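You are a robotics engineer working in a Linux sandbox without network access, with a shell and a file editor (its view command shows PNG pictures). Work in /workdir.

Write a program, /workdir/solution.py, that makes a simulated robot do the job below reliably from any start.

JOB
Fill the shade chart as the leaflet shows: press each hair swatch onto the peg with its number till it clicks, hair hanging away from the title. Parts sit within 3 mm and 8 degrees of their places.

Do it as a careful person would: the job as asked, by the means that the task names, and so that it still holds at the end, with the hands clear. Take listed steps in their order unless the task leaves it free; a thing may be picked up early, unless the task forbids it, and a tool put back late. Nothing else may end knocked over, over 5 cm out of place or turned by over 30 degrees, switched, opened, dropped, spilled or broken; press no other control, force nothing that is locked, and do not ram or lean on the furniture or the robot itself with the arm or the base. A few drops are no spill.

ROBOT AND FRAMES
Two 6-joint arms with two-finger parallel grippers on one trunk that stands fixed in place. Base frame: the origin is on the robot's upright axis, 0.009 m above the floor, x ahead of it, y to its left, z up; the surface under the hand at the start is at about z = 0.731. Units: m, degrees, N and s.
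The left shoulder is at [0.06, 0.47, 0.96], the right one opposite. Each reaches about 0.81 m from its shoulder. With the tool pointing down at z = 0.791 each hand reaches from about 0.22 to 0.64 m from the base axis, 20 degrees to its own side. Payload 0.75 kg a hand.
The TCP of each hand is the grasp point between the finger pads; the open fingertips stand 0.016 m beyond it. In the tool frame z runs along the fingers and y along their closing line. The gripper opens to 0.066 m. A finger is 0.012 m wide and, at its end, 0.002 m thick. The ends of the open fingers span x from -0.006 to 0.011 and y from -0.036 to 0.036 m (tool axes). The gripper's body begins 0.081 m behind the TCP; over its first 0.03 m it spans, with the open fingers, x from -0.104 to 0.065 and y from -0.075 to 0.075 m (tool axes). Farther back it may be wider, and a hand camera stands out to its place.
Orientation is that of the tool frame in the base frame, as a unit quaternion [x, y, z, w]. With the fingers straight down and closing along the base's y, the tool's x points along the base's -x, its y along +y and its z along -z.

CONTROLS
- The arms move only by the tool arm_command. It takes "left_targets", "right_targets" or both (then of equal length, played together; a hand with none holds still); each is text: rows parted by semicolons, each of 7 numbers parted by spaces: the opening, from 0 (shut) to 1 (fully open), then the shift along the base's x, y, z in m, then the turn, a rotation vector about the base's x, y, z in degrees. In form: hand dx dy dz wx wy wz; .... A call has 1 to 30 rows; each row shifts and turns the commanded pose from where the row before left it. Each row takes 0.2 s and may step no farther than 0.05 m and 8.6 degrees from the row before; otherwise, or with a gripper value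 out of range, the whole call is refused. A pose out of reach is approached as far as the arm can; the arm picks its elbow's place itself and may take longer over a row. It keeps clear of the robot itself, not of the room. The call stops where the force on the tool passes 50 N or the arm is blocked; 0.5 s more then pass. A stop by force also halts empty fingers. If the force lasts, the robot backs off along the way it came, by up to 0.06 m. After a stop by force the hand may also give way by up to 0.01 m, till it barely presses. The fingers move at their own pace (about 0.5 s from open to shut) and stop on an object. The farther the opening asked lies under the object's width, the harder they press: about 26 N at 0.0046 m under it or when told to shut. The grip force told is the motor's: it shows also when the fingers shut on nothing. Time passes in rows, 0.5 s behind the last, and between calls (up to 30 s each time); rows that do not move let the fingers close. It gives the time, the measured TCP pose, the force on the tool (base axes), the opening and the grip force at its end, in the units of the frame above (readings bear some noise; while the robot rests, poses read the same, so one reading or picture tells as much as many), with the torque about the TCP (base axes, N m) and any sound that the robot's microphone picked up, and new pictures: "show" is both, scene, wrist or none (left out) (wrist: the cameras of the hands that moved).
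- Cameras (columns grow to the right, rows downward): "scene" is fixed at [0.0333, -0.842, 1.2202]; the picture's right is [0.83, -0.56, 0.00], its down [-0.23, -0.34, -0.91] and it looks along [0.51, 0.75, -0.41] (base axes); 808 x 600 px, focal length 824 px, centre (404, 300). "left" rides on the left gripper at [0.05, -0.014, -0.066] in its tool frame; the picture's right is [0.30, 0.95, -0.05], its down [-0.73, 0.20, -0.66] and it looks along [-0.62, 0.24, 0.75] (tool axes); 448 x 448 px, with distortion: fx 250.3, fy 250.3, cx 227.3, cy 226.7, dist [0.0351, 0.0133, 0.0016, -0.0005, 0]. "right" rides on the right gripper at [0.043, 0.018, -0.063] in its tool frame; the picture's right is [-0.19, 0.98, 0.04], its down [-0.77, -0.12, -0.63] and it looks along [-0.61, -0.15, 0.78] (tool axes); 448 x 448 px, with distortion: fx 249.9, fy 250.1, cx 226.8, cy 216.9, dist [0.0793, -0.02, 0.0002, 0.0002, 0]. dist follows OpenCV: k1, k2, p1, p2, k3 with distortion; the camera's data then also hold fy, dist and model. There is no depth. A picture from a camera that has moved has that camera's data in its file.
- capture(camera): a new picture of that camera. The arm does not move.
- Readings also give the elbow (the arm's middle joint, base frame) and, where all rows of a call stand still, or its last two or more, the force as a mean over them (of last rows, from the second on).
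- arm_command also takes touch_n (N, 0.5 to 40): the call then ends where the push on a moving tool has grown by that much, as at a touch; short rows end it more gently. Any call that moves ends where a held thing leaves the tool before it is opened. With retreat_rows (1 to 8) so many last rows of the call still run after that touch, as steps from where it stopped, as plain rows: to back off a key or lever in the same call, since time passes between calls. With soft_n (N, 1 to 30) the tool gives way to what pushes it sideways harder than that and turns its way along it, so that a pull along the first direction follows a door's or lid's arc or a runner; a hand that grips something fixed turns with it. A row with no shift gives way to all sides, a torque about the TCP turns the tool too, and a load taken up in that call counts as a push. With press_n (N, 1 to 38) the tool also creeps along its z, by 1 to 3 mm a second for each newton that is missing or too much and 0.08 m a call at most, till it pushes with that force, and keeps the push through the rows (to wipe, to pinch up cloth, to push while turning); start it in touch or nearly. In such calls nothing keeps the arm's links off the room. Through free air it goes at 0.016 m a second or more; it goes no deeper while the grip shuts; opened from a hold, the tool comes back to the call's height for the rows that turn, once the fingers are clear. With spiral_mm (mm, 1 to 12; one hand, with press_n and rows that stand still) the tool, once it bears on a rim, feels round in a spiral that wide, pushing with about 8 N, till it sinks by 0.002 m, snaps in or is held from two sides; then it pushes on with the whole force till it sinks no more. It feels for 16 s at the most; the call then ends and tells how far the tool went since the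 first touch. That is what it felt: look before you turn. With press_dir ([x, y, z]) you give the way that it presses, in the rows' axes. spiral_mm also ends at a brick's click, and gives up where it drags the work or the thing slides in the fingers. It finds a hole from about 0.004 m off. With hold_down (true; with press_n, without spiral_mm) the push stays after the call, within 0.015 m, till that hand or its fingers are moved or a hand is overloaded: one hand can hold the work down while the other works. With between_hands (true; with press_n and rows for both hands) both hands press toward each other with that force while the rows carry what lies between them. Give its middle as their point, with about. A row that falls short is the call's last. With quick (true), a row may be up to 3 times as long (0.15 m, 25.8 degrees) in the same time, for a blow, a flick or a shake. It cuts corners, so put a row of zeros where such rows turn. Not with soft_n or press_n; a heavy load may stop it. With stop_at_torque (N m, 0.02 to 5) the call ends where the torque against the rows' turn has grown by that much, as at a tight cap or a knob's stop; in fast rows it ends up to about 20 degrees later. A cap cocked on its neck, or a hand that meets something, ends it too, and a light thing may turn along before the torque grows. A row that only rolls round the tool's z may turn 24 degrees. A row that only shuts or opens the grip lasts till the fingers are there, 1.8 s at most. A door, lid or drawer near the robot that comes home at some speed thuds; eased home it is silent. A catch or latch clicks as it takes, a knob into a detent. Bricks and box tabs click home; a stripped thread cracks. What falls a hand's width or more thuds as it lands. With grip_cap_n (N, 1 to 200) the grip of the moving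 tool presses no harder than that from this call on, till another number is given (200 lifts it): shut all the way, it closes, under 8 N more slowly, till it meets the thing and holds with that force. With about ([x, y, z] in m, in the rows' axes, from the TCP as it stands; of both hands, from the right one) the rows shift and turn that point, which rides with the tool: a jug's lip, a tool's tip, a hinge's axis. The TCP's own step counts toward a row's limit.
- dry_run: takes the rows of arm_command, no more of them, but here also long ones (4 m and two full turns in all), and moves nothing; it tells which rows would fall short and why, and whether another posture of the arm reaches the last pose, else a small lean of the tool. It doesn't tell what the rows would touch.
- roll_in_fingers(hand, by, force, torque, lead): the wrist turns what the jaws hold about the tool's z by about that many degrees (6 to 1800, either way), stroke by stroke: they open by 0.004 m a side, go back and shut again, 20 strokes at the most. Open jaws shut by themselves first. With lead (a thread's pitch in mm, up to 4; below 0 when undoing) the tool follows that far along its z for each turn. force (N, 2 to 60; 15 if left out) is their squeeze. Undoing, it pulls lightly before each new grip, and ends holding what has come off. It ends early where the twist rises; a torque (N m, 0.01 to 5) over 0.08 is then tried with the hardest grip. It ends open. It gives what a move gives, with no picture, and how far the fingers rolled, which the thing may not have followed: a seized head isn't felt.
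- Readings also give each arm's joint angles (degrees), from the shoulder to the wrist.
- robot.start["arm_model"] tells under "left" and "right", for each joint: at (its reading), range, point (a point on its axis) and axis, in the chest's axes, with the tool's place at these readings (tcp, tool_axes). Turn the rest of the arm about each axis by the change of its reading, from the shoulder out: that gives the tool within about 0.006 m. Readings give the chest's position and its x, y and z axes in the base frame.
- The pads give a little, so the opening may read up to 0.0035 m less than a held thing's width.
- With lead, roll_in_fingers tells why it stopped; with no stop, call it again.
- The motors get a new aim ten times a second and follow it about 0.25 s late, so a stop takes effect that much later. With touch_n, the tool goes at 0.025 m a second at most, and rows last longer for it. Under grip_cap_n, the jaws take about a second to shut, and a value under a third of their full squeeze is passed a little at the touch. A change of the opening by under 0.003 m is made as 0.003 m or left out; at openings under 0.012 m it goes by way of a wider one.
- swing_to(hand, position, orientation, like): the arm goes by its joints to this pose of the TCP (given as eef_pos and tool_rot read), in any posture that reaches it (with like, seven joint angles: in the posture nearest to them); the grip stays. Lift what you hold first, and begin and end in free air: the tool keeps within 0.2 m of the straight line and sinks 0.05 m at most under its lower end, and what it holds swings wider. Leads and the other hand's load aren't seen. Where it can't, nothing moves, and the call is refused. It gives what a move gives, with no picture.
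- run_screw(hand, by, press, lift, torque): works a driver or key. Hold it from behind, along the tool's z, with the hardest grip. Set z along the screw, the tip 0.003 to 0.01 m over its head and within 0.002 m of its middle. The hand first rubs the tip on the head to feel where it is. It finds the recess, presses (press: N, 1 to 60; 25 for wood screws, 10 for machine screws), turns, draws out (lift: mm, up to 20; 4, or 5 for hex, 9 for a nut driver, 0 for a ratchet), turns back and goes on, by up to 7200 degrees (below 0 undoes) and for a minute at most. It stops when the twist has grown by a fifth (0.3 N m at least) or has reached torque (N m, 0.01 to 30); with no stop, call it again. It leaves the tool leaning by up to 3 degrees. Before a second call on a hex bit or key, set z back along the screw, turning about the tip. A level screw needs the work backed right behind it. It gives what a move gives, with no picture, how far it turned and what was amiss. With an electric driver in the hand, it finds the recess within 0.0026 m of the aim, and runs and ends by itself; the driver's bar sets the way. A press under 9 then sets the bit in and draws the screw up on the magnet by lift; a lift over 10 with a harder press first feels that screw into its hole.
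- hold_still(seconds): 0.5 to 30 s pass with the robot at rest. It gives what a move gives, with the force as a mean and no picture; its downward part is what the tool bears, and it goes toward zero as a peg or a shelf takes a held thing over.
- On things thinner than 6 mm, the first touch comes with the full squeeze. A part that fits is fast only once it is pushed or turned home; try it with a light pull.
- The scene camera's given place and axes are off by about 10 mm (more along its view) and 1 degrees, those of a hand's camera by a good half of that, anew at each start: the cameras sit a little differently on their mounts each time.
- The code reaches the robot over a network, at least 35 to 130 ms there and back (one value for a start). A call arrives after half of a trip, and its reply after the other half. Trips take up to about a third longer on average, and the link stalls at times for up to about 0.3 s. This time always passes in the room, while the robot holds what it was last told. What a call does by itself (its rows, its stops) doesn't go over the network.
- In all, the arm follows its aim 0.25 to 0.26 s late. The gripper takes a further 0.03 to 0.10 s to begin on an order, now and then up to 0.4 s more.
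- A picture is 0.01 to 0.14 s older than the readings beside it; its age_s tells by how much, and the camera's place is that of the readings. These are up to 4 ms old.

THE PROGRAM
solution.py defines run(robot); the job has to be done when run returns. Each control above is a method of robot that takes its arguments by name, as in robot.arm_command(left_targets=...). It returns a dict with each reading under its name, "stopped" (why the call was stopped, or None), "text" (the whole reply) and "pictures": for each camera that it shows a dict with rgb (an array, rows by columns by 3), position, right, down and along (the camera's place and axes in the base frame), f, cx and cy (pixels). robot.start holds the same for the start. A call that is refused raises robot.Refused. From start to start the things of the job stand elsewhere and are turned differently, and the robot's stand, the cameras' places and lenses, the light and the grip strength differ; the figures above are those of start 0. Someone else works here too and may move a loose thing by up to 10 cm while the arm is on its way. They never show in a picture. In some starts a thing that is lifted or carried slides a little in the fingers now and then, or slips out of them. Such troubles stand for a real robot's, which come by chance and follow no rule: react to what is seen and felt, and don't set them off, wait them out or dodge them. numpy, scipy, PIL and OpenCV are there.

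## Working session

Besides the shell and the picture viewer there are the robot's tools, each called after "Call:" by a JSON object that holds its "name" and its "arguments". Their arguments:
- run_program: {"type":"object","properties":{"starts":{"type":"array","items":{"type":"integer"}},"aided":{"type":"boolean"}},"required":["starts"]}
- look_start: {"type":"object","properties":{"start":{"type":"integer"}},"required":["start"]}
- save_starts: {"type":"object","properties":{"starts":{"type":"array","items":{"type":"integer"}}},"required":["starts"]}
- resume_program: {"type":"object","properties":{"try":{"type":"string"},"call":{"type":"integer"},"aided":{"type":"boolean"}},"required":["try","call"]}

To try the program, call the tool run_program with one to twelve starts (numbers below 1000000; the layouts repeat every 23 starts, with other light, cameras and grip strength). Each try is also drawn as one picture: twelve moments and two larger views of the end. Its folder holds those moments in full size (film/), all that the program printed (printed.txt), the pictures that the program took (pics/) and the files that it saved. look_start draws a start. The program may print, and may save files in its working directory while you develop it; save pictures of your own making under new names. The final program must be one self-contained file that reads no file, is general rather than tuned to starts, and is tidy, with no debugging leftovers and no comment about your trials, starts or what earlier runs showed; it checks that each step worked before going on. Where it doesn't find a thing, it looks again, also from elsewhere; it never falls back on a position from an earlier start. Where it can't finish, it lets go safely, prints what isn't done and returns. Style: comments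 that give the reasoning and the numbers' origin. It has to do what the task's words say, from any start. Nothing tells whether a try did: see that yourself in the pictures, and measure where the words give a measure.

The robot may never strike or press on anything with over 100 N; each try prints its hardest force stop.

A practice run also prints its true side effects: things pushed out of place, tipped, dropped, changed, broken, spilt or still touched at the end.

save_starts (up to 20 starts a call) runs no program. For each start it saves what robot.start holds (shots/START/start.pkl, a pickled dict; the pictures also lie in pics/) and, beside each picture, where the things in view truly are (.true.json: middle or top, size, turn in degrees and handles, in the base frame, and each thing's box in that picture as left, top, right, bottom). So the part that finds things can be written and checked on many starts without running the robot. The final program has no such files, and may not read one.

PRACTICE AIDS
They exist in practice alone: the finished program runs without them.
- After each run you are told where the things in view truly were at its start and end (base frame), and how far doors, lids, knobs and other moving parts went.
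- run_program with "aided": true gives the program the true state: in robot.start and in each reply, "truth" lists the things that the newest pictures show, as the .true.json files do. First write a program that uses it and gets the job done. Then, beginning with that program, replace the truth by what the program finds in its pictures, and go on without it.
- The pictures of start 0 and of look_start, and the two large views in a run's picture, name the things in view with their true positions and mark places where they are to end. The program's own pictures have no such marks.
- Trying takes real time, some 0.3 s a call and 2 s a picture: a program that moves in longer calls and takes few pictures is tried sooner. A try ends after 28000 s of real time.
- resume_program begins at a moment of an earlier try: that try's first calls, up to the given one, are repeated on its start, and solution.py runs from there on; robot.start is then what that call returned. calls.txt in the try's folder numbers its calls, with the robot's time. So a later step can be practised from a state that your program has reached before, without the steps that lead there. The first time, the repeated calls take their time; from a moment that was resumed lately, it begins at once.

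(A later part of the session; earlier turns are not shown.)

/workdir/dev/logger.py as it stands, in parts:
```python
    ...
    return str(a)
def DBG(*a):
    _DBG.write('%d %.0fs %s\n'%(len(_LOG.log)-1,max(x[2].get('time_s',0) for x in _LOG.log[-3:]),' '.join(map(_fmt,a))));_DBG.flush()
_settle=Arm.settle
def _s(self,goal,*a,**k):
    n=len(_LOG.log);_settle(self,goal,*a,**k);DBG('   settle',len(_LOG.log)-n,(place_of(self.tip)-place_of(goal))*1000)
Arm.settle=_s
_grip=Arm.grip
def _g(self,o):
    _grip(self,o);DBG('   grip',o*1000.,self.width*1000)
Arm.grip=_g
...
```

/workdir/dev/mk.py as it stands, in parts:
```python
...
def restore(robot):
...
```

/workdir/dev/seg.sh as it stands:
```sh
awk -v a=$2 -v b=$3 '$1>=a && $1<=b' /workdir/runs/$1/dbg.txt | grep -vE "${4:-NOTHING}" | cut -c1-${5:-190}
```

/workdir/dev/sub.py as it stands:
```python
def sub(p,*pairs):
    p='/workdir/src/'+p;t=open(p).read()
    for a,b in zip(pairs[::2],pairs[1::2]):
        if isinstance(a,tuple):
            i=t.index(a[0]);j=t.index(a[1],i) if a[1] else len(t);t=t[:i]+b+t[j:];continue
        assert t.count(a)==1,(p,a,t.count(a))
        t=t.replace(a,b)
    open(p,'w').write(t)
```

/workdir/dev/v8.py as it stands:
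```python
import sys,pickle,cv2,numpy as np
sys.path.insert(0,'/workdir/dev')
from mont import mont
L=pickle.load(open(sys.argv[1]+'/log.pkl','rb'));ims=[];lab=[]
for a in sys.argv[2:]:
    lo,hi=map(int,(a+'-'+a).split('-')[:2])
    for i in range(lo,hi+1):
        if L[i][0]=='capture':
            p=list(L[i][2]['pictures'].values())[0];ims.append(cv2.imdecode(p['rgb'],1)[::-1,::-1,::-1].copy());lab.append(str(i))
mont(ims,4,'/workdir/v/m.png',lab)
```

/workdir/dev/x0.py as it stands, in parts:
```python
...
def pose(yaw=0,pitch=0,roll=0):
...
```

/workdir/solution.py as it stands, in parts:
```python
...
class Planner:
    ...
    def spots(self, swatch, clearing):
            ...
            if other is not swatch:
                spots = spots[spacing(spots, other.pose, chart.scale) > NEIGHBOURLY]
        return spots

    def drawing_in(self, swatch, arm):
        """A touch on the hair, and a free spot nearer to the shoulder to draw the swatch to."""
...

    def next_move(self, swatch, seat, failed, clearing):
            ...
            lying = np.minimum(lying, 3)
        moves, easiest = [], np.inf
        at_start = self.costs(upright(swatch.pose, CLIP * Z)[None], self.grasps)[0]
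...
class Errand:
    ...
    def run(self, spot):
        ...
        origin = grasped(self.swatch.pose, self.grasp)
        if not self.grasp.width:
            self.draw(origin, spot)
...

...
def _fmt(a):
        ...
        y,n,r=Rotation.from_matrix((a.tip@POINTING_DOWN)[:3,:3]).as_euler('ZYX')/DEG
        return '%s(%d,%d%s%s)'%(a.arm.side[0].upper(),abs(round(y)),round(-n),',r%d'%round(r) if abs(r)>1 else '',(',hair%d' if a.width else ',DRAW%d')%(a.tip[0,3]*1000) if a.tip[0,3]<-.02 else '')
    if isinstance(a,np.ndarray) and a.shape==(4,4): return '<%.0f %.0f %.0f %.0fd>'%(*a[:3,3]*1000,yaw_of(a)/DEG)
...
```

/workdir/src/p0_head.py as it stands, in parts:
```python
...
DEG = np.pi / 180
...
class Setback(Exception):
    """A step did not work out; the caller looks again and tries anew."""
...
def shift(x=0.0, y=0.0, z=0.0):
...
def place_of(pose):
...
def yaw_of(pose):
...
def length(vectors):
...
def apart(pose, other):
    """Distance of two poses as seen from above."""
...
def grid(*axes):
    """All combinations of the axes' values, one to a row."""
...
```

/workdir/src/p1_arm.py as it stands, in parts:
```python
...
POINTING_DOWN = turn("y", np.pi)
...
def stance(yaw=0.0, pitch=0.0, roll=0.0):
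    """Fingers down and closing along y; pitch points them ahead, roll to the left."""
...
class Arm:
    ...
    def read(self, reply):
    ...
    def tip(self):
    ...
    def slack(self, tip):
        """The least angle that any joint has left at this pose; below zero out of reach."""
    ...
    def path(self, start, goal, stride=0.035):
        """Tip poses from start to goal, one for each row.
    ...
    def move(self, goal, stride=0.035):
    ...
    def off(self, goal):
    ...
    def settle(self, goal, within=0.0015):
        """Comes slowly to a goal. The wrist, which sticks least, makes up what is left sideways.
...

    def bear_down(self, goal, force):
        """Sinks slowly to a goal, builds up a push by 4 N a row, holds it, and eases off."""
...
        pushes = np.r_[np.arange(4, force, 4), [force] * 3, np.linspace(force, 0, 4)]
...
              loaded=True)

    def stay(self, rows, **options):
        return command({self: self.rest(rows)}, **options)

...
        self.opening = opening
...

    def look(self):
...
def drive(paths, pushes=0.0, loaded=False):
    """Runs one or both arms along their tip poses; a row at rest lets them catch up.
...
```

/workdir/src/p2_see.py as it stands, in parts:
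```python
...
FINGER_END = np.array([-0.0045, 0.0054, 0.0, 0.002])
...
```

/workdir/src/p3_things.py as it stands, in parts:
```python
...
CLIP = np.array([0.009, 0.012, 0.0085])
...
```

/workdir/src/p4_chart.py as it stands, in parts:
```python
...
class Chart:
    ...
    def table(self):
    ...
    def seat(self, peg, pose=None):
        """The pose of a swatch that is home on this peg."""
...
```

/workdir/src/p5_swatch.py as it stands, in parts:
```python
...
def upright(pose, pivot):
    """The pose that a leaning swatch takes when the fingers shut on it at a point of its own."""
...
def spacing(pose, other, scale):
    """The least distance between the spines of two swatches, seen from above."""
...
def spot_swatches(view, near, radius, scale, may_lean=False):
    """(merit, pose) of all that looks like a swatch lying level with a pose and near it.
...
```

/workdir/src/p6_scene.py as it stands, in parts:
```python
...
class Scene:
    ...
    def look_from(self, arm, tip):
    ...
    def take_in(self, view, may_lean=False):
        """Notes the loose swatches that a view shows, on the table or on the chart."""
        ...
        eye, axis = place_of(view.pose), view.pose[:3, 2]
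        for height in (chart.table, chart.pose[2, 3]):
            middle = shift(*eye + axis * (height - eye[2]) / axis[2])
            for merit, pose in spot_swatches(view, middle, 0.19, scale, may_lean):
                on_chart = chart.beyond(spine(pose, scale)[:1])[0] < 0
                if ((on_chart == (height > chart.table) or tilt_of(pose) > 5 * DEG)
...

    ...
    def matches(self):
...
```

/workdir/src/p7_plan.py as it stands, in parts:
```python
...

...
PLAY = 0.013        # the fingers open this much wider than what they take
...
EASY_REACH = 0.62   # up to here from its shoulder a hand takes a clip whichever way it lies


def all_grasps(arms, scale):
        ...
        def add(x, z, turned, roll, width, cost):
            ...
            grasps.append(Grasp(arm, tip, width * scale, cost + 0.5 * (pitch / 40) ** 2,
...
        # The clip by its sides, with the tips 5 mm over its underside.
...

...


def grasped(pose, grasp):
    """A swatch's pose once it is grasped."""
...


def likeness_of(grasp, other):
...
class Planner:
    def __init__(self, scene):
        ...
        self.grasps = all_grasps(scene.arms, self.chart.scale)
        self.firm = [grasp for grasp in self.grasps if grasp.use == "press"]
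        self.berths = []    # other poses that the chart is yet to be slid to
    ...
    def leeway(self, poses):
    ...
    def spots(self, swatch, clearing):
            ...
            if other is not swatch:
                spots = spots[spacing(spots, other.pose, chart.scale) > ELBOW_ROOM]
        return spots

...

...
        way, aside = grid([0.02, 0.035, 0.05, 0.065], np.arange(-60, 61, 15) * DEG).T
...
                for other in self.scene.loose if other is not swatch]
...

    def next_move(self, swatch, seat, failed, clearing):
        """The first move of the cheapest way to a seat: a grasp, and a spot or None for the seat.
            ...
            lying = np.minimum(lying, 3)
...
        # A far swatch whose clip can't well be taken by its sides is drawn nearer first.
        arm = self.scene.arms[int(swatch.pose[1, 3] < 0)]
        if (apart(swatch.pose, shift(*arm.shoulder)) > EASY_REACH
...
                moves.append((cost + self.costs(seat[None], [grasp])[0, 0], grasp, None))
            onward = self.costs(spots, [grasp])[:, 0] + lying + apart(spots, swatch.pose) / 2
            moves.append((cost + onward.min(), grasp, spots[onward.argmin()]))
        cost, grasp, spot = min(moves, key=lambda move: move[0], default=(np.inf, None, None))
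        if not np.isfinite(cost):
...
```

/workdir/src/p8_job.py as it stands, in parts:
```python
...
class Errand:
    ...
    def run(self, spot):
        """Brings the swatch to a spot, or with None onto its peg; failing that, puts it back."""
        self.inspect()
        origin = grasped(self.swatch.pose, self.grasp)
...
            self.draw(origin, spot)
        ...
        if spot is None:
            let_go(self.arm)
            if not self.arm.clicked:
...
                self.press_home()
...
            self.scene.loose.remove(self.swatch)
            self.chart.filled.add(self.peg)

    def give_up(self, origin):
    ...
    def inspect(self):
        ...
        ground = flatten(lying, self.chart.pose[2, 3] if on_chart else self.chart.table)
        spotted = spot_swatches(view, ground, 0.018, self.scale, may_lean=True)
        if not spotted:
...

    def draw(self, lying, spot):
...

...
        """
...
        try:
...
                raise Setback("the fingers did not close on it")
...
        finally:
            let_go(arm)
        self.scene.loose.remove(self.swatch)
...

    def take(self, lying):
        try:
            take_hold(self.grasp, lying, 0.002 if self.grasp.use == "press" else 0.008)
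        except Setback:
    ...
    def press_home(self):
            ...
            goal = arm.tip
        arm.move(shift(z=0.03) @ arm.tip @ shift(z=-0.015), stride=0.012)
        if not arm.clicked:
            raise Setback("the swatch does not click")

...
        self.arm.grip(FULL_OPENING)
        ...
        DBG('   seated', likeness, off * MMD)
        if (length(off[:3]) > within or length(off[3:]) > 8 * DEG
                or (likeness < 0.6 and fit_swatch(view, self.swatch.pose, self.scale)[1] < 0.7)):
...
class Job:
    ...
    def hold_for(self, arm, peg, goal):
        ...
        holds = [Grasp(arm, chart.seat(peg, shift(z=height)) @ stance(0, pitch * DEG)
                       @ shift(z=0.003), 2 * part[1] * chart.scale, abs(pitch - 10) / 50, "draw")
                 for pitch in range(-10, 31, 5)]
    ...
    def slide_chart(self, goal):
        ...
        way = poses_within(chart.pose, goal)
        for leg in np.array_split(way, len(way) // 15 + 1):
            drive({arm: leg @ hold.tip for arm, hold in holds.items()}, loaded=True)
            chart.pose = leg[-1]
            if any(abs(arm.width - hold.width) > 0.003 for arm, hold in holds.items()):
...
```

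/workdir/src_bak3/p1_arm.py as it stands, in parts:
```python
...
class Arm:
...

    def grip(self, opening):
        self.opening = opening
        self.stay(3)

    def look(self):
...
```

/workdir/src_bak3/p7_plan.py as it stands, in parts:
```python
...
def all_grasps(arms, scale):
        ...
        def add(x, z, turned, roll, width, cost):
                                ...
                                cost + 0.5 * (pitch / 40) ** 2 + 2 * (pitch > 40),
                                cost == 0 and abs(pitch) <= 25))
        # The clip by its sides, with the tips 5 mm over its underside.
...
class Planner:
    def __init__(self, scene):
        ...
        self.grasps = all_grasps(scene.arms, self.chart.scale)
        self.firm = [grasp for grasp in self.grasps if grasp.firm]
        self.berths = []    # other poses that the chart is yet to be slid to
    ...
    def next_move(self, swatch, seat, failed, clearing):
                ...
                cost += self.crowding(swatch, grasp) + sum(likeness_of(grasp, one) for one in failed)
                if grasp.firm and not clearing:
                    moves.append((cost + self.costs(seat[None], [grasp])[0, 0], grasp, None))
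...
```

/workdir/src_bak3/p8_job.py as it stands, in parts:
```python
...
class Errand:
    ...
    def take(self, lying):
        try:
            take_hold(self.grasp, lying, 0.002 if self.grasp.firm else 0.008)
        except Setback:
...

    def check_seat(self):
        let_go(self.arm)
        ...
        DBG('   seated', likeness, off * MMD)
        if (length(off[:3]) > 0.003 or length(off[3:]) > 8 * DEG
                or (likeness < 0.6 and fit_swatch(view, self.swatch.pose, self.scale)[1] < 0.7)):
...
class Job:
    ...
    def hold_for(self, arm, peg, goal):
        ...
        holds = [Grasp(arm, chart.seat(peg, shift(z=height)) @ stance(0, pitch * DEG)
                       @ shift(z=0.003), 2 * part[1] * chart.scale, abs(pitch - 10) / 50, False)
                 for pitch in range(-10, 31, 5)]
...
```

View /workdir/v/m.png

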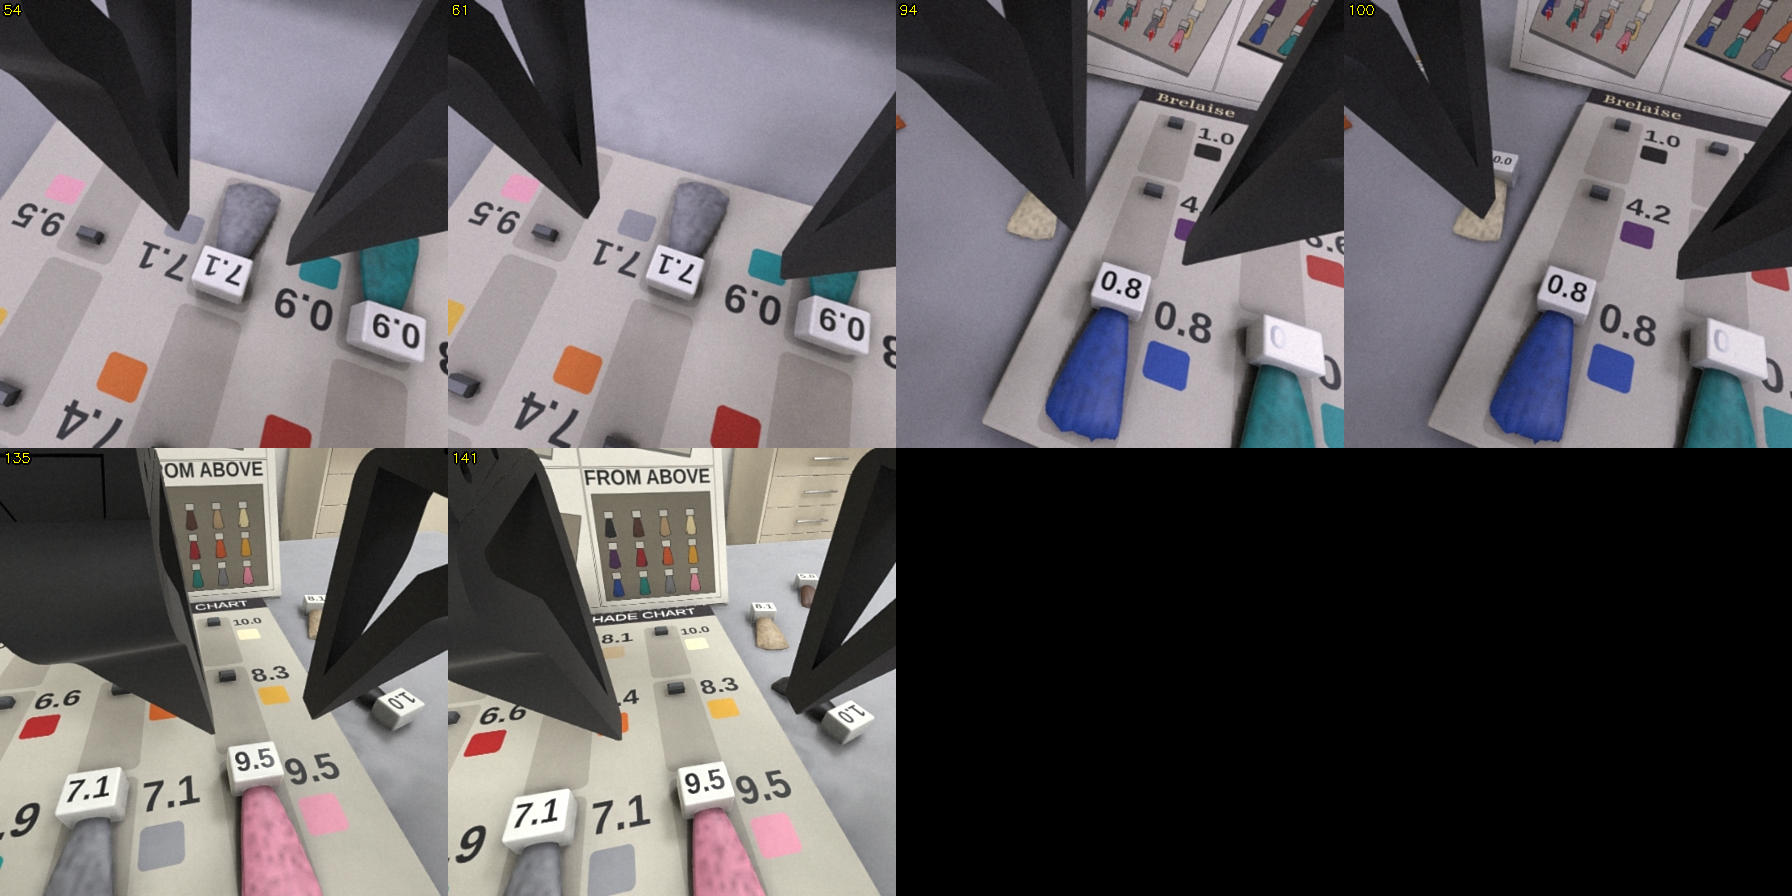

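```bash
cd /workdir && python3 - <<'E'
exec(open('dev/sub.py').read())
sub('p1_arm.py',('    def bear_down(','    def stay('),
'''    def bear_down(self, goal, force):
        """Sinks slowly to a goal, builds up a push by 4 N a row, holds it, and eases off."""
        way = self.path(self.tip, goal, 0.003)
        pushes = np.r_[np.arange(4, force, 4), [force] * 3, np.linspace(force, 0, 4)]
        drive({self: np.vstack([way, [goal] * len(pushes)])}, np.r_[[0] * len(way), pushes],
              loaded=True)

''',
'''    def grip(self, opening):
        self.opening = opening
        self.stay(3)
''','''    def grip(self, opening, squeeze=200):
        """Opens or shuts the fingers; a squeeze of 200 N stands for as hard as they can."""
        self.opening = opening
        self.stay(3, grip_cap_n=squeeze)
''')
sub('p7_plan.py',
('# The tip\'s pose on the swatch','PLAY ='),
'''# The tip's pose on the swatch, the width between the pads, how unwelcome the grasp is (one more
# move of the swatch costs 1), and the most that it will do for: to "press", "carry" or "draw".
Grasp = namedtuple("Grasp", "arm tip width cost use")
''',
'''PLAY = 0.013        # the fingers open this much wider than what they take
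NEIGHBOURLY = 0.058 # two swatches' spines this far apart leave room for a finger on each
EASY_REACH = 0.62   # up to here from its shoulder a hand takes a clip whichever way it lies
''','''PLAY = 0.013        # the fingers open this much wider than what they take
ELBOW_ROOM = 0.058  # two swatches' spines this far apart leave room for a finger on each
EASY_REACH = 0.62   # up to here from its shoulder a hand takes a clip whichever way it lies
''',
'cost == 0 and abs(pitch) <= 25))','"press" if cost == 0 and abs(pitch) <= 25 else "carry"))',
'''def grasped(''','''def far_holds(arm, scale):
    """Holds at arm's length, also aslant, with the fingers' lower corner on the table."""
    places = [(0, 0.024, 0), (-0.022, 0.025, 0.3), (-0.030, 0.028, 0.6), (-0.038, 0.030, 1.6)]
    return [Grasp(arm, shift(x * scale, 0, FINGER_END[1] * np.sin(pitch * DEG))
                  @ stance((yaw + turned) * DEG, pitch * DEG),
                  width * scale / np.cos(turned * DEG), cost + (turned / 30) ** 2 + pitch / 45, "draw")
            for (x, width, cost), yaw, turned, pitch
            in itertools.product(places, (0, 180), range(-30, 31, 10), range(10, 46, 5))]


def grasped(''',
'if grasp.firm]','if grasp.use == "press"]',
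'if grasp.firm and not clearing','if grasp.use == "press" and not clearing',
'chart.scale) > NEIGHBOURLY','chart.scale) > ELBOW_ROOM',
('    def drawing_in(','    def next_move'),
'''    def takings(self, swatch, grasps, failed):
        """(cost, grasp) of those that can take a swatch where it lies, shunning the failed ones."""
        costs = self.costs(upright(swatch.pose, CLIP * Z)[None], grasps)[0]
        return [(cost + self.crowding(swatch, grasp)
                 + sum(likeness_of(grasp, one) for one in failed), grasp)
                for cost, grasp in zip(costs, grasps) if np.isfinite(cost)]

    def drawings(self, swatch, arm, failed):
        """(cost, hold, spot) of the ways to draw a swatch to a free spot nearer to a shoulder."""
        out = place_of(swatch.pose) - arm.shoulder
        way, aside = grid([0.02, 0.035, 0.05, 0.065], np.arange(-60, 61, 15) * DEG).T
        bearing = np.arctan2(out[1], out[0]) + aside
        spots = shift(-way * np.cos(bearing), -way * np.sin(bearing)) @ swatch.pose
        gaps = [spacing(spots, other.pose, self.chart.scale) - ELBOW_ROOM
                for other in self.scene.loose if other is not swatch]
        lack = np.min([*gaps, self.leeway(spots), 0 * way], 0)
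        spot = spots[np.argmax(way * np.cos(aside) + 2 * lack)]
        return [(cost + min(self.costs(spot[None], [hold])[0, 0], 2), hold, spot)
                for cost, hold in self.takings(swatch, far_holds(arm, self.chart.scale), failed)]

''',
('        moves, easiest = [], np.inf','        cost, grasp, spot = min(moves'),
'''        takings, moves = self.takings(swatch, self.grasps, failed), []
        # A far swatch whose clip can't well be taken by its sides is drawn nearer first.
        arm = self.scene.arms[int(swatch.pose[1, 3] < 0)]
        if (apart(swatch.pose, shift(*arm.shoulder)) > EASY_REACH
                and all(cost > 0.7 + sum(one.use == "draw" for one in failed) for cost, _ in takings)):
            moves = self.drawings(swatch, arm, failed)
        for cost, grasp in [] if moves else takings:
            if grasp.use == "press" and not clearing:
                moves.append((cost + self.costs(seat[None], [grasp])[0, 0], grasp, None))
            onward = self.costs(spots, [grasp])[:, 0] + lying + apart(spots, swatch.pose) / 2
            moves.append((cost + onward.min(), grasp, spots[onward.argmin()]))
''')
sub('p8_job.py',
'if not self.grasp.width:','if self.grasp.use == "draw":',
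'0.002 if self.grasp.firm else 0.008','0.002 if self.grasp.use == "press" else 0.008',
'abs(pitch - 10) / 50, False)','abs(pitch - 10) / 50, "draw")',
('    def draw(self, lying, spot):','    def take(self'),
'''    def draw(self, lying, spot):
        """Slides the swatch over the table, and looks where it has got to.

        The hair is only 7 mm thick, so the fingers first feel for the table. They hold it gently:
        squeezed hard, it would flip on edge.
        """
        arm, hold = self.arm, lying @ self.grasp.tip
        arm.opening = self.grasp.width + PLAY
        try:
            arm.settle(shift(z=0.02) @ hold, within=0.003)
            arm.settle(shift(z=0.004) @ hold)
            arm.bear_down(hold, 4)
            arm.grip(0, squeeze=8)
            DBG('   holds', (place_of(arm.tip) - place_of(hold)) * 1000, self.grasp.width * 1000)
            if abs(arm.width - self.grasp.width) > 0.012:
                raise Setback("the fingers did not close on it")
            way = shift(*(place_of(spot) - place_of(lying))[:2])
            arm.move(way @ shift(z=0.002) @ arm.tip, stride=0.006)
            self.swatch.pose = way @ self.swatch.pose
        finally:
            let_go(arm)
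        self.scene.loose.remove(self.swatch)
        self.scene.take_in(self.scene.look_from(arm, arm.tip), may_lean=True)

''',
'''            let_go(self.arm)
            if not self.arm.clicked:
                self.arm.look()  # DBG
                self.press_home()
            self.check_seat()
''','''            let_go(self.arm)
            if not self.arm.clicked:
                self.check_seat(0.005)      # short of the click it stands 2 mm high
                self.press_home()
            self.check_seat(0.003)
            self.scene.loose.remove(self.swatch)
            self.chart.filled.add(self.peg)
''',
'''        if not self.arm.clicked:
            raise Setback("the swatch does not click")
        self.scene.loose.remove(self.swatch)
        self.chart.filled.add(self.peg)
''','',
'def check_seat(self):','def check_seat(self, within):',
'length(off[:3]) > 0.003 or','length(off[:3]) > within or',
'''@ shift(z=-0.015), stride=0.012)
''','''@ shift(z=-0.015), stride=0.012)
        if not arm.clicked:
            raise Setback("the swatch does not click")
''')
E
sed -i "s/if g.width else ',DRAW%d'/if g.use!='draw' else ',DRAW%d'/" dev/pl1.py
sed -i "s/if a.width else ',DRAW%d'/if a.use!='draw' else ',DRAW%d'/" dev/logger.py
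(python3 dev/pl1.py 0 > /tmp/a0 2>&1 & python3 dev/pl1.py 1 > /tmp/a1 2>&1; wait; cat /tmp/a0 /tmp/a1 | grep -o '^[0-9]* [0-9]* \|[^ ]*DRAW[^ ]*\|[^ ]*FAIL\|.*Error.*' | tr '\n' ' ')
cat > dev/x5.py <<'E'
def run(robot):
    scene=restore(robot);job=Job(scene);chart=scene.chart;s=chart.scale
    for peg in (1,2):
        job.advance(peg)
        DBG('NOW',scene.matches()[peg].pose)
        if job.troubles: return
    arm=scene.arms[1];peg=1
    for x,turned in [(-30,30),(-30,-30),(-38,0),(-38,20),(-38,-20),(-38,30),(-38,-30),(-22,30),(0,-30)]:
        w=scene.matches()[peg];p0=w.pose
        H=[h for h in far_holds(arm,s) if abs(h.tip[0,3]/s-x/1000)<1e-4 and abs(yaw_of(h.tip@POINTING_DOWN)/DEG-turned)<1]
        h=[h for h in H if arm.slack(p0@h.tip)>0][-1]
        spot=shift(.02 if p0[0,3]<.70 else -.02)@p0
        DBG('TRY',h,turned,p0,spot)
        Errand(scene,w,h,peg).run(spot)
        DBG('NOW',scene.matches()[peg].pose)
E
python3 dev/mk.py dev/x5.py runs/019_start34
```

```text
1 15  3 17  5 17  7 17  9 17  11 23  1:R(10,45,DRAW-30)>R(0,30)^L(0,0) 2:R(10,35,DRAW-22)>R(180,-25) 2 21  7:R(10,30,DRAW-23)>R(0,15) 4 18  9:L(10,40,DRAW-20)>L(180,-25) 6 15  8 16  10 16  23 20  0:R(20,35,DRAW-20)>R(10,25,DRAW-28)>R(180,-25) 
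```

Call:
{"name": "resume_program", "arguments": {"try": "019_start34", "call": 54}}

```text
start 34: the program crashed; ended at 89 s after 8 calls; force stops 0; side effects: none; picture: runs/021_start34/film.png
truly, at the start (base frame, m): hair swatch middle [0.55, -0.148, 0.745], turned 113.0 degrees; hair swatch middle [0.735, -0.23, 0.745], turned -100.0 degrees; hair swatch middle [0.657, -0.146, 0.745], turned -95.0 degrees; hair swatch middle [0.508, 0.255, 0.745], turned -77.0 degrees; hair swatch middle [0.382, -0.231, 0.745], turned 115.0 degrees; hair swatch middle [0.465, -0.204, 0.745], turned -101.0 degrees; hair swatch middle [0.498, 0.416, 0.745], turned 77.0 degrees; hair swatch middle [0.629, 0.397, 0.745], turned 125.0 degrees; hair swatch middle [0.545, -0.259, 0.745], turned -53.0 degrees; hair swatch middle [0.32, 0.175, 0.745], turned 123.0 degrees; hair swatch middle [0.6, 0.295, 0.745], turned 71.0 degrees; hair swatch middle [0.34, 0.337, 0.745], turned -73.0 degrees; shade chart middle [0.539, 0.059, 0.749], turned -84.0 degrees
truly, at the end (base frame, m): hair swatch middle [0.55, -0.148, 0.745], turned 113.0 degrees; hair swatch middle [0.735, -0.23, 0.745], turned -100.0 degrees; hair swatch middle [0.657, -0.146, 0.745], turned -95.0 degrees; hair swatch middle [0.508, 0.255, 0.745], turned -77.0 degrees; hair swatch middle [0.382, -0.231, 0.745], turned 115.0 degrees; hair swatch middle [0.465, -0.204, 0.745], turned -101.0 degrees; hair swatch middle [0.498, 0.416, 0.745], turned 77.0 degrees; hair swatch middle [0.629, 0.397, 0.745], turned 125.0 degrees; hair swatch middle [0.545, -0.259, 0.745], turned -53.0 degrees; hair swatch middle [0.32, 0.175, 0.745], turned 123.0 degrees; hair swatch middle [0.6, 0.295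, 0.745], turned 71.0 degrees; hair swatch middle [0.34, 0.337, 0.745], turned -73.0 degrees; shade chart middle [0.539, 0.059, 0.749], turned -84.0 degrees; chart leaflet middle [0.795, 0.116, 0.879], turned -84.0 degrees
Traceback (most recent call last):
  File "solution.py", line 1883, in run
    try: _run(r)
         ~~~~^^^
  File "solution.py", line 1817, in run
    job.advance(peg)
    ~~~~~~~~~~~^^^^^
  File "solution.py", line 1704, in advance
    Errand(scene, swatch, grasp, peg).run(spot)
    ~~~~~~~~~~~~~~~~~~~~~~~~~~~~~~~~~~~~~^^^^^^
  File "solution.py", line 1457, in run
    self.draw(origin, spot)
    ~~~~~~~~~^^^^^^^^^^^^^^
  File "solution.py", line 1522, in draw
    arm.grip(0, squeeze=8)
    ~~~~~~~~^^^^^^^^^^^^^^
TypeError: _g() got an unexpected keyword argument 'squeeze'
```

```bash
cd /workdir && grep -v 'approach\|chart \[\|in_hand\|settle' runs/021*/dbg.txt
```

```text
0 75s PLAN 1 R(10,40,DRAW-30) <751 -235 737 -10d> <689 -255 737 -10d>
2 78s    inspect 1.43 [0.7 0.5 0.  0.  0.  0.1]
7 87s    grip 55 55.1
```

```bash
cd /workdir && sed -i 's/def _g(self,o):/def _g(self,o,**k):/; s/_grip(self,o);/_grip(self,o,**k);/' dev/logger.py && python3 dev/mk.py dev/x5.py runs/019_start34
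```

```text
(no output)
```

Call:
{"name": "resume_program", "arguments": {"try": "019_start34", "call": 54}}

```text
start 34: the program crashed; ended at 95 s after 12 calls; force stops 0; side effects: none; picture: runs/022_start34/film.png
truly, at the start (base frame, m): hair swatch middle [0.55, -0.148, 0.745], turned 113.0 degrees; hair swatch middle [0.735, -0.23, 0.745], turned -100.0 degrees; hair swatch middle [0.657, -0.146, 0.745], turned -95.0 degrees; hair swatch middle [0.508, 0.255, 0.745], turned -77.0 degrees; hair swatch middle [0.382, -0.231, 0.745], turned 115.0 degrees; hair swatch middle [0.465, -0.204, 0.745], turned -101.0 degrees; hair swatch middle [0.498, 0.416, 0.745], turned 77.0 degrees; hair swatch middle [0.629, 0.397, 0.745], turned 125.0 degrees; hair swatch middle [0.545, -0.259, 0.745], turned -53.0 degrees; hair swatch middle [0.32, 0.175, 0.745], turned 123.0 degrees; hair swatch middle [0.6, 0.295, 0.745], turned 71.0 degrees; hair swatch middle [0.34, 0.337, 0.745], turned -73.0 degrees; shade chart middle [0.539, 0.059, 0.749], turned -84.0 degrees
truly, at the end (base frame, m): hair swatch middle [0.55, -0.148, 0.745], turned 113.0 degrees; hair swatch middle [0.671, -0.249, 0.745], turned -95.0 degrees; hair swatch middle [0.657, -0.146, 0.745], turned -95.0 degrees; hair swatch middle [0.508, 0.255, 0.745], turned -77.0 degrees; hair swatch middle [0.382, -0.231, 0.745], turned 115.0 degrees; hair swatch middle [0.465, -0.204, 0.745], turned -101.0 degrees; hair swatch middle [0.498, 0.416, 0.745], turned 77.0 degrees; hair swatch middle [0.629, 0.397, 0.745], turned 125.0 degrees; hair swatch middle [0.545, -0.259, 0.745], turned -53.0 degrees; hair swatch middle [0.32, 0.175, 0.745], turned 123.0 degrees; hair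 swatch middle [0.6, 0.295, 0.745], turned 71.0 degrees; hair swatch middle [0.34, 0.337, 0.745], turned -73.0 degrees; shade chart middle [0.539, 0.059, 0.749], turned -84.0 degrees; chart leaflet middle [0.795, 0.116, 0.879], turned -84.0 degrees
Traceback (most recent call last):
  File "solution.py", line 1883, in run
    try: _run(r)
         ~~~~^^^
  File "solution.py", line 1818, in run
    DBG('NOW',scene.matches()[peg].pose)
              ~~~~~~~~~~~~~~~^^^^^
KeyError: 1
```

```bash
cd /workdir && grep -v 'approach\|chart \[\|in_hand\|settle' runs/022*/dbg.txt
```

```text
0 75s PLAN 1 R(10,40,DRAW-30) <751 -235 737 -10d> <689 -255 737 -10d>
2 78s    inspect 1.43 [0.7 0.4 0.  0.  0.  0.1]
6 87s    grip 0 25.8
6 87s    holds [2.9 1.2 2.4] 29
9 92s    grip 38.8 38.6
```

```bash
cd /workdir && python3 dev/v8.py runs/022_start34 1-12
```

```text
(no output)
```

View /workdir/v/m.png

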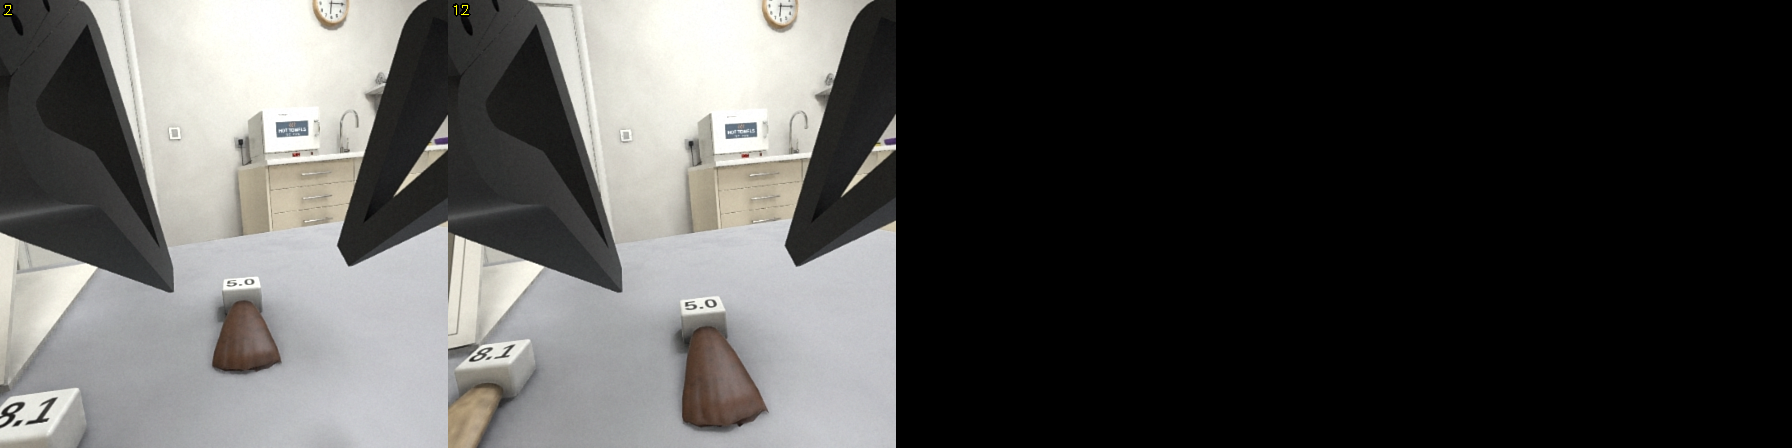

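```bash
cd /workdir && python3 - <<'E'
exec(open('dev/sub.py').read())
sub('p6_scene.py',
'''        for height in (chart.table, chart.pose[2, 3]):
            middle = shift(*eye + axis * (height - eye[2]) / axis[2])
            for merit, pose in spot_swatches(view, middle, 0.19, scale, may_lean):
''','''        # The search is round the middle of the picture, or nearer if the camera looks far out.
        middle = eye + axis * (eye[2] - chart.table) / max(-axis[2], 0.6)
        for height in (chart.table, chart.pose[2, 3]):
            for merit, pose in spot_swatches(view, shift(*middle[:2], height), 0.19, scale, may_lean):
''')
sub('p8_job.py',
'''        self.scene.loose.remove(self.swatch)
        self.scene.take_in(self.scene.look_from(arm, arm.tip), may_lean=True)
''','''        self.inspect()
''','ground, 0.018,','ground, 0.025,')
E
python3 dev/mk.py dev/x5.py runs/019_start34
```

```text
(no output)
```

Call:
{"name": "resume_program", "arguments": {"try": "019_start34", "call": 54}}

```text
start 34: the program crashed; ended at 190 s after 73 calls; force stops 0; side effects: none; picture: runs/023_start34/film.png
truly, at the start (base frame, m): hair swatch middle [0.55, -0.148, 0.745], turned 113.0 degrees; hair swatch middle [0.735, -0.23, 0.745], turned -100.0 degrees; hair swatch middle [0.657, -0.146, 0.745], turned -95.0 degrees; hair swatch middle [0.508, 0.255, 0.745], turned -77.0 degrees; hair swatch middle [0.382, -0.231, 0.745], turned 115.0 degrees; hair swatch middle [0.465, -0.204, 0.745], turned -101.0 degrees; hair swatch middle [0.498, 0.416, 0.745], turned 77.0 degrees; hair swatch middle [0.629, 0.397, 0.745], turned 125.0 degrees; hair swatch middle [0.545, -0.259, 0.745], turned -53.0 degrees; hair swatch middle [0.32, 0.175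, 0.745], turned 123.0 degrees; hair swatch middle [0.6, 0.295, 0.745], turned 71.0 degrees; hair swatch middle [0.34, 0.337, 0.745], turned -73.0 degrees; shade chart middle [0.539, 0.059, 0.749], turned -84.0 degrees
truly, at the end (base frame, m): hair swatch middle [0.55, -0.148, 0.745], turned 113.0 degrees; hair swatch middle [0.689, -0.239, 0.745], turned -82.0 degrees; hair swatch middle [0.605, -0.191, 0.745], turned -94.0 degrees; hair swatch middle [0.508, 0.255, 0.745], turned -77.0 degrees; hair swatch middle [0.382, -0.231, 0.745], turned 115.0 degrees; hair swatch middle [0.465, -0.204, 0.745], turned -101.0 degrees; hair swatch middle [0.498, 0.416, 0.745], turned 77.0 degrees; hair swatch middle [0.629, 0.397, 0.745], turned 125.0 degrees; hair swatch middle [0.545, -0.259, 0.745], turned -53.0 degrees; hair swatch middle [0.32, 0.175, 0.745], turned 123.0 degrees; hair swatch middle [0.6, 0.295, 0.745], turned 71.0 degrees; hair swatch middle [0.34, 0.337, 0.745], turned -73.0 degrees; shade chart middle [0.539, 0.059, 0.749], turned -84.0 degrees; chart leaflet middle [0.795, 0.116, 0.879], turned -84.0 degrees
Traceback (most recent call last):
  File "solution.py", line 1883, in run
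    try: _run(r)
         ~~~~^^^
  File "solution.py", line 1827, in run
    Errand(scene,w,h,peg).run(spot)
    ~~~~~~~~~~~~~~~~~~~~~~~~~^^^^^^
  File "solution.py", line 1458, in run
    self.draw(origin, spot)
    ~~~~~~~~~^^^^^^^^^^^^^^
  File "solution.py", line 1528, in draw
    arm.move(way @ shift(z=0.002) @ arm.tip, stride=0.006)
    ~~~~~~~~^^^^^^^^^^^^^^^^^^^^^^^^^^^^^^^^^^^^^^^^^^^^^^
  File "solution.py", line 265, in move
    drive({self: self.path(self.tip, goal, stride)})
    ~~~~~^^^^^^^^^^^^^^^^^^^^^^^^^^^^^^^^^^^^^^^^^^^
  File "solution.py", line 346, in drive
    raise Setback(stopped)
<run_path>.Setback: stopped in row 4 (right hand): the held thing left the tool; the commanded pose is now the measured one
```

```bash
cd /workdir && grep -v 'approach\|chart \[\|in_hand\|settle' runs/023*/dbg.txt
```

```text
0 75s PLAN 1 R(10,40,DRAW-30) <751 -235 737 -10d> <689 -255 737 -10d>
2 78s    inspect 1.43 [0.8 0.3 0.  0.  0.  0. ]
6 87s    grip 0 27.3
6 87s    holds [0.5 0.3 0.9] 29
9 92s    grip 40.3 40.3
12 95s    inspect 1.36 [-1.9  0.3  0.   0.   0.   3.3]
12 95s NOW <688 -255 737 -7d>
12 95s PLAN 2 R(10,30,DRAW-22) <673 -149 737 -7d> <625 -193 737 -7d>
14 98s    inspect 1.38 [ 1.9 -0.1  0.   0.   0.   0.9]
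19 108s    grip 0 23.2
19 108s    holds [ 1.4 -0.1  0.9] 25.9
22 113s    grip 36.2 36
25 116s    inspect 1.42 [-1.2 -0.1  0.   0.   0.   2.4]
25 116s NOW <624 -193 737 -3d>
25 116s TRY R(30,35,DRAW-30) 30 <688 -255 737 -7d> <708 -255 737 -7d>
27 118s    inspect 1.39 [ 0.1 -0.   0.   0.   0.   0.3]
32 128s    grip 0 27
32 128s    holds [ 1.9 -0.1  0.9] 32.9
35 132s    grip 40 40
38 136s    inspect 1.36 [-1.6 13.2  0.   0.   0.  25.1]
38 136s NOW <707 -242 737 18d>
38 136s TRY R(30,45,DRAW-30) -30 <707 -242 737 18d> <687 -242 737 18d>
40 138s    inspect 1.27 [ 0.   0.1  0.   0.   0.  -0.5]
44 147s    grip 0 27
44 147s    holds [1.6 1.2 1.8] 32.9
47 151s    grip 40 40
50 154s    inspect 1.39 [ -0.4 -11.4   0.    0.    0.  -23.6]
50 154s NOW <691 -253 737 -6d>
50 154s TRY R(0,45,DRAW-38) 0 <691 -253 737 -6d> <711 -253 737 -6d>
52 156s    inspect 1.41 [-0.6 -0.5  0.   0.   0.  -0.3]
57 166s    grip 0 29.6
57 166s    holds [ 0.1 -0.5  0. ] 30.6
60 170s    grip 42.6 42.6
63 173s    inspect 1.39 [-0.6  3.   0.   0.   0.   1.8]
63 173s NOW <710 -249 737 -4d>
63 173s TRY R(20,35,DRAW-38) 20 <710 -249 737 -4d> <690 -249 737 -4d>
65 175s    inspect 1.41 [0.  0.2 0.  0.  0.  0.4]
69 184s    grip 0 29.3
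69 184s    holds [ 1.6 -1.   0.7] 32.5
70 186s STOP stopped in row 4 (right hand): the held thing left the tool; the commanded pose is now the measured one
72 188s    grip 13 13
```

```bash
cd /workdir && bash dev/seg.sh 019_start1 343 404 'approach|settle'; echo; bash dev/seg.sh 019_start34 1861 1905 'approach|settle'
```

```text
343 640s SLIDE L(0,10,hair-73) R(0,10,hair-73)
345 650s    chart [ 0.7 -0.8  0.3  0.1  0.  -0.2]
349 656s    grip 0 12.7
351 660s    chart [ 0.4  1.4  0.1 -0.   0.1 -0.1]
354 665s    grip 0 12.7
355 668s    slid [16.8  0.7 -2.  -1.1  1.7  1.2] 0.0127 [-22.4, 17.2, 17.5]
355 668s    slid [17.4  1.6 -1.7  0.8  1.6 -0.8] 0.0127 [-16.7, -19.6, 11.0]
356 671s    slid [13.   1.  -1.1 -0.9  1.8  1.2] 0.0127 [-18.2, 12.7, 13.5]
356 671s    slid [15.1  2.1 -1.6  0.7  1.3 -1.2] 0.0127 [-15.1, -15.0, 9.4]
357 674s STOP stopped in row 11 (left hand): the held thing left the tool; the commanded pose is now the measured one
357 674s SETBACK slide stopped in row 11 (left hand): the held thing left the tool; the commanded pose is now the measured one
359 677s    grip 13 13
360 678s    grip 25.7 25.3
365 688s    chart [4.3 3.3 0.  0.1 0.2 0.2]
365 688s SLIDE L(0,10,hair-73) R(0,10,hair-73)
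367 689s    chart [ 0.2 -0.  -0.   0.2  0.   0.1]
370 694s    grip 0 12.7
372 698s    chart [ 0.1  0.8 -0.1 -0.   0.1 -0.1]
375 703s    grip 0 12.7
376 706s    slid [10.4  1.4 -0.7 -0.9  1.2  0.5] 0.0127 [-17.3, 10.7, 9.8]
376 706s    slid [11.1  2.  -0.8  0.3  1.2 -0.5] 0.0127 [-15.1, -17.0, 7.1]
377 709s    slid [ 7.6  2.1 -0.5 -0.7  1.   0.3] 0.0127 [-16.8, 12.2, 7.4]
377 709s    slid [ 9.   2.8 -0.5  0.2  1.1 -0.4] 0.0127 [-14.6, -14.5, 5.1]
379 712s    grip 25.7 25.3
380 713s    grip 25.7 25.3
385 722s    chart [-12.9   2.2  -0.2   0.2   0.1  -0.2]
385 722s SLIDE L(0,10,hair-73) R(0,10,hair-73)
387 724s    chart [-0.2 -0.3 -0.1  0.2  0.  -0. ]
390 729s    grip 0 12.7
392 733s    chart [ 0.1  0.  -0.3 -0.   0.1  0. ]
395 738s    grip 0 12.7
396 740s    slid [ 6.9  1.6 -0.2 -0.8  0.8  0.3] 0.0127 [-19.0, 13.9, 10.2]
396 740s    slid [10.7  2.  -0.6  0.5  0.9 -0.3] 0.0127 [-17.9, -16.9, 7.2]
398 742s    grip 25.7 25.6
399 743s    grip 25.7 25.8
404 752s    chart [-10.5   1.6  -0.2   0.3  -0.   -0.2]
404 752s PLAN 8 L(0,0) <543 265 739 1d> None

1861 3580s SLIDE L(0,10,hair-69) R(0,10,hair-69)
1863 3586s    chart [ 0.4  0.  -0.3  0.2  0.  -0.1]
1867 3592s    grip 0 12.2
1869 3596s    chart [ 0.4  0.5 -0.4 -0.1  0.   0.1]
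1872 3601s    grip 0 12.2
1873 3604s    slid [ 8.5  1.7 -0.4 -0.9  1.1  0.6] 0.0122 [-13.5, 11.0, 8.1]
1873 3604s    slid [ 9.7  2.1 -0.2  0.5  0.9 -0.7] 0.0122 [-12.2, -14.5, 4.2]
1874 3608s    slid [ 5.6  1.4  0.1 -0.8  0.9  0.5] 0.0122 [-8.7, 8.8, 4.1]
1874 3608s    slid [ 6.7  2.2 -0.   0.4  0.8 -0.6] 0.0122 [-11.8, -13.6, 3.2]
1875 3611s    slid [ 3.3  1.6  0.2 -0.6  0.8  0.2] 0.0122 [-10.4, 8.9, 0.9]
1875 3611s    slid [ 5.5  2.2  0.2  0.3  0.6 -0.4] 0.0122 [-12.5, -14.1, 2.0]
1876 3614s    slid [ 3.8  1.3  0.1 -0.7  1.   0.2] 0.0122 [-11.3, 9.6, 1.4]
1876 3614s    slid [ 5.5  1.9 -0.1  0.3  0.6 -0.4] 0.0122 [-13.7, -14.4, 1.2]
1878 3617s    grip 25.2 25.2
1879 3618s    grip 25.2 25.2
1884 3627s    chart [-12.3   1.   -0.    0.2   0.1  -0. ]
1884 3627s SLIDE L(0,10,hair-69) R(0,10,hair-69)
1886 3629s    chart [-0.1  0.3  0.2  0.1  0.1  0. ]
1889 3634s    grip 0 12.2
1891 3638s    chart [ 0.4  0.5 -0.  -0.   0.  -0.1]
1894 3643s    grip 0 12.2
1895 3645s    slid [ 7.   1.4 -0.1 -0.6  0.8  0.3] 0.0122 [-14.8, 10.7, 5.9]
1895 3645s    slid [ 7.2  2.  -0.9  0.4  0.7 -0.1] 0.0122 [-15.6, -15.1, 5.6]
1897 3647s    grip 25.2 24.9
1898 3648s    grip 25.2 25.2
1903 3657s    chart [-9.5  1.4 -0.   0.1  0.2 -0.1]
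1903 3657s PLAN 8 R(0,0) <554 -245 737 37d> <305 -0 737 0d>
```

```bash
cd /workdir && python3 - <<'E'
exec(open('dev/sub.py').read())
sub('p8_job.py',
'''        for leg in np.array_split(way, len(way) // 15 + 1):
            drive({arm: leg @ hold.tip for arm, hold in holds.items()}, loaded=True)
''','''        # A soft arm that pushes outward also bears down nearly as hard, which would jam the
        # chart on the table. So it then pulls up with about the force that the sliding takes.
        lift = 6 * (goal[0, 3] > chart.pose[0, 3])
        for leg in np.array_split(way, len(way) // 20 + 1):
            drive({arm: np.vstack([leg, leg[-1:]]) @ hold.tip for arm, hold in holds.items()},
                  [-lift] * len(leg) + [0], loaded=True)
''')
E
cat > dev/x7.py <<'E'
def run(robot):
    scene=restore(robot);job=Job(scene);chart=scene.chart
    job.move_chart(job.near);job.move_chart(job.home)
E
python3 dev/mk.py dev/x7.py runs/019_start1
```

```text
(no output)
```

Call:
{"name": "resume_program", "arguments": {"try": "019_start1", "call": 54}}

```text
start 1: the program ran to its end; ended at 218 s after 63 calls; force stops 0; side effects: none; picture: runs/024_start1/film.png
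truly, at the start (base frame, m): hair swatch middle [0.507, 0.39, 0.748], turned -61.0 degrees; hair swatch middle [0.547, -0.194, 0.748], turned 97.0 degrees; hair swatch middle [0.654, 0.352, 0.748], turned -93.0 degrees; hair swatch middle [0.436, -0.226, 0.748], turned -125.0 degrees; hair swatch middle [0.536, -0.304, 0.748], turned 78.0 degrees; hair swatch middle [0.403, 0.29, 0.748], turned 108.0 degrees; hair swatch middle [0.719, -0.259, 0.748], turned 103.0 degrees; hair swatch middle [0.336, -0.23, 0.748], turned 80.0 degrees; hair swatch middle [0.522, 0.265, 0.748], turned -89.0 degrees; hair swatch middle [0.626, 0.267, 0.748], turned 84.0 degrees; hair swatch middle [0.396, 0.346, 0.748], turned -67.0 degrees; hair swatch middle [0.628, -0.238, 0.748], turned -125.0 degrees; shade chart middle [0.537, 0.049, 0.751], turned -89.0 degrees; chart leaflet middle [0.806, 0.083, 0.871], turned -89.0 degrees
truly, at the end (base frame, m): hair swatch middle [0.507, 0.39, 0.748], turned -61.0 degrees; hair swatch middle [0.547, -0.194, 0.748], turned 97.0 degrees; hair swatch middle [0.654, 0.352, 0.748], turned -93.0 degrees; hair swatch middle [0.436, -0.226, 0.748], turned -125.0 degrees; hair swatch middle [0.536, -0.304, 0.748], turned 78.0 degrees; hair swatch middle [0.403, 0.29, 0.748], turned 108.0 degrees; hair swatch middle [0.719, -0.259, 0.748], turned 103.0 degrees; hair swatch middle [0.336, -0.23, 0.748], turned 80.0 degrees; hair swatch middle [0.522, 0.265, 0.748], turned -89.0 degrees; hair swatch middle [0.626, 0.267, 0.748], turned 84.0 degrees; hair swatch middle [0.396, 0.346, 0.748], turned -67.0 degrees; hair swatch middle [0.628, -0.238, 0.748], turned -125.0 degrees; shade chart middle [0.52, 0.051, 0.751], turned -89.0 degrees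; chart leaflet middle [0.806, 0.083, 0.871], turned -89.0 degrees
```

```bash
cd /workdir && grep -v 'approach\|in_hand\|settle\|grip' runs/024*/dbg.txt
```

```text
9 98s SLIDE L(0,10,DRAW-73) R(0,10,DRAW-73)
11 104s    chart [ 0.1 -0.3 -0.2  0.1 -0.1 -0.1]
16 112s    chart [ 0.6  0.6  0.1 -0.  -0.  -0. ]
20 122s    slid [-1.6 -1.8  0.6  0.4 -0.4 -0.2] 0.0127 [11.7, -11.3, -9.0]
20 122s    slid [-3.9 -0.9  1.1 -0.3 -0.2 -0. ] 0.0127 [11.7, 13.3, -5.4]
21 126s    slid [-1.6 -1.7  0.3  0.3 -0.2 -0.1] 0.0127 [9.1, -11.5, -9.6]
21 126s    slid [-2.5 -0.1  1.1 -0.1 -0.  -0. ] 0.0127 [10.2, 13.5, -7.2]
22 131s    slid [-1.2 -1.5 -0.6  0.7 -0.2 -0.1] 0.0127 [6.5, -10.4, -9.5]
22 131s    slid [-1.8  0.1  0.7 -0.6 -0.4  0.1] 0.0127 [8.4, 14.4, -6.9]
30 144s    chart [ 2.8 -0.9  0.4  0.1  0.1  0.2]
40 169s SLIDE L(0,10,DRAW-73) R(0,10,DRAW-73)
42 176s    chart [-0.   0.   0.3  0.1  0.1 -0. ]
49 187s    chart [ 0.1  0.7 -0.   0.   0.1 -0.1]
53 196s    slid [ 3.  -0.9 -0.7 -0.   0.   0.2] 0.0127 [-7.4, 4.7, 5.9]
53 196s    slid [ 3.8  0.2 -0.7  0.2  0.3 -0.2] 0.0127 [-3.9, -2.6, 3.2]
54 200s    slid [ 2.1  0.8 -0.5  0.1 -0.1  0.2] 0.0127 [-7.4, 5.7, 3.5]
54 200s    slid [ 4.3  1.9 -1.4  0.   0.4 -0.2] 0.0127 [-9.4, -11.3, 3.3]
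55 204s    slid [ 1.4  1.6 -0.6 -0.  -0.   0.4] 0.0127 [-12.5, 9.2, 6.8]
55 204s    slid [ 4.4  2.3 -1.9 -0.1  0.3 -0. ] 0.0127 [-11.2, -10.7, 3.6]
63 218s    chart [-5.5  1.2 -0.1  0.1 -0.  -0.4]
```

```bash
cd /workdir && python3 - <<'E'
t=open('dev/logger.py').read()
t=t.replace("def DBG(*a):\n","_N=[0]\ndef DBG(*a):\n    _N[0]+=str(a[0]).startswith('SETBACK')\n    if _N[0]>14: raise RuntimeError('too many setbacks')\n")
open('dev/logger.py','w').write(t)
E
python3 dev/mk.py
```

```text
(no output)
```

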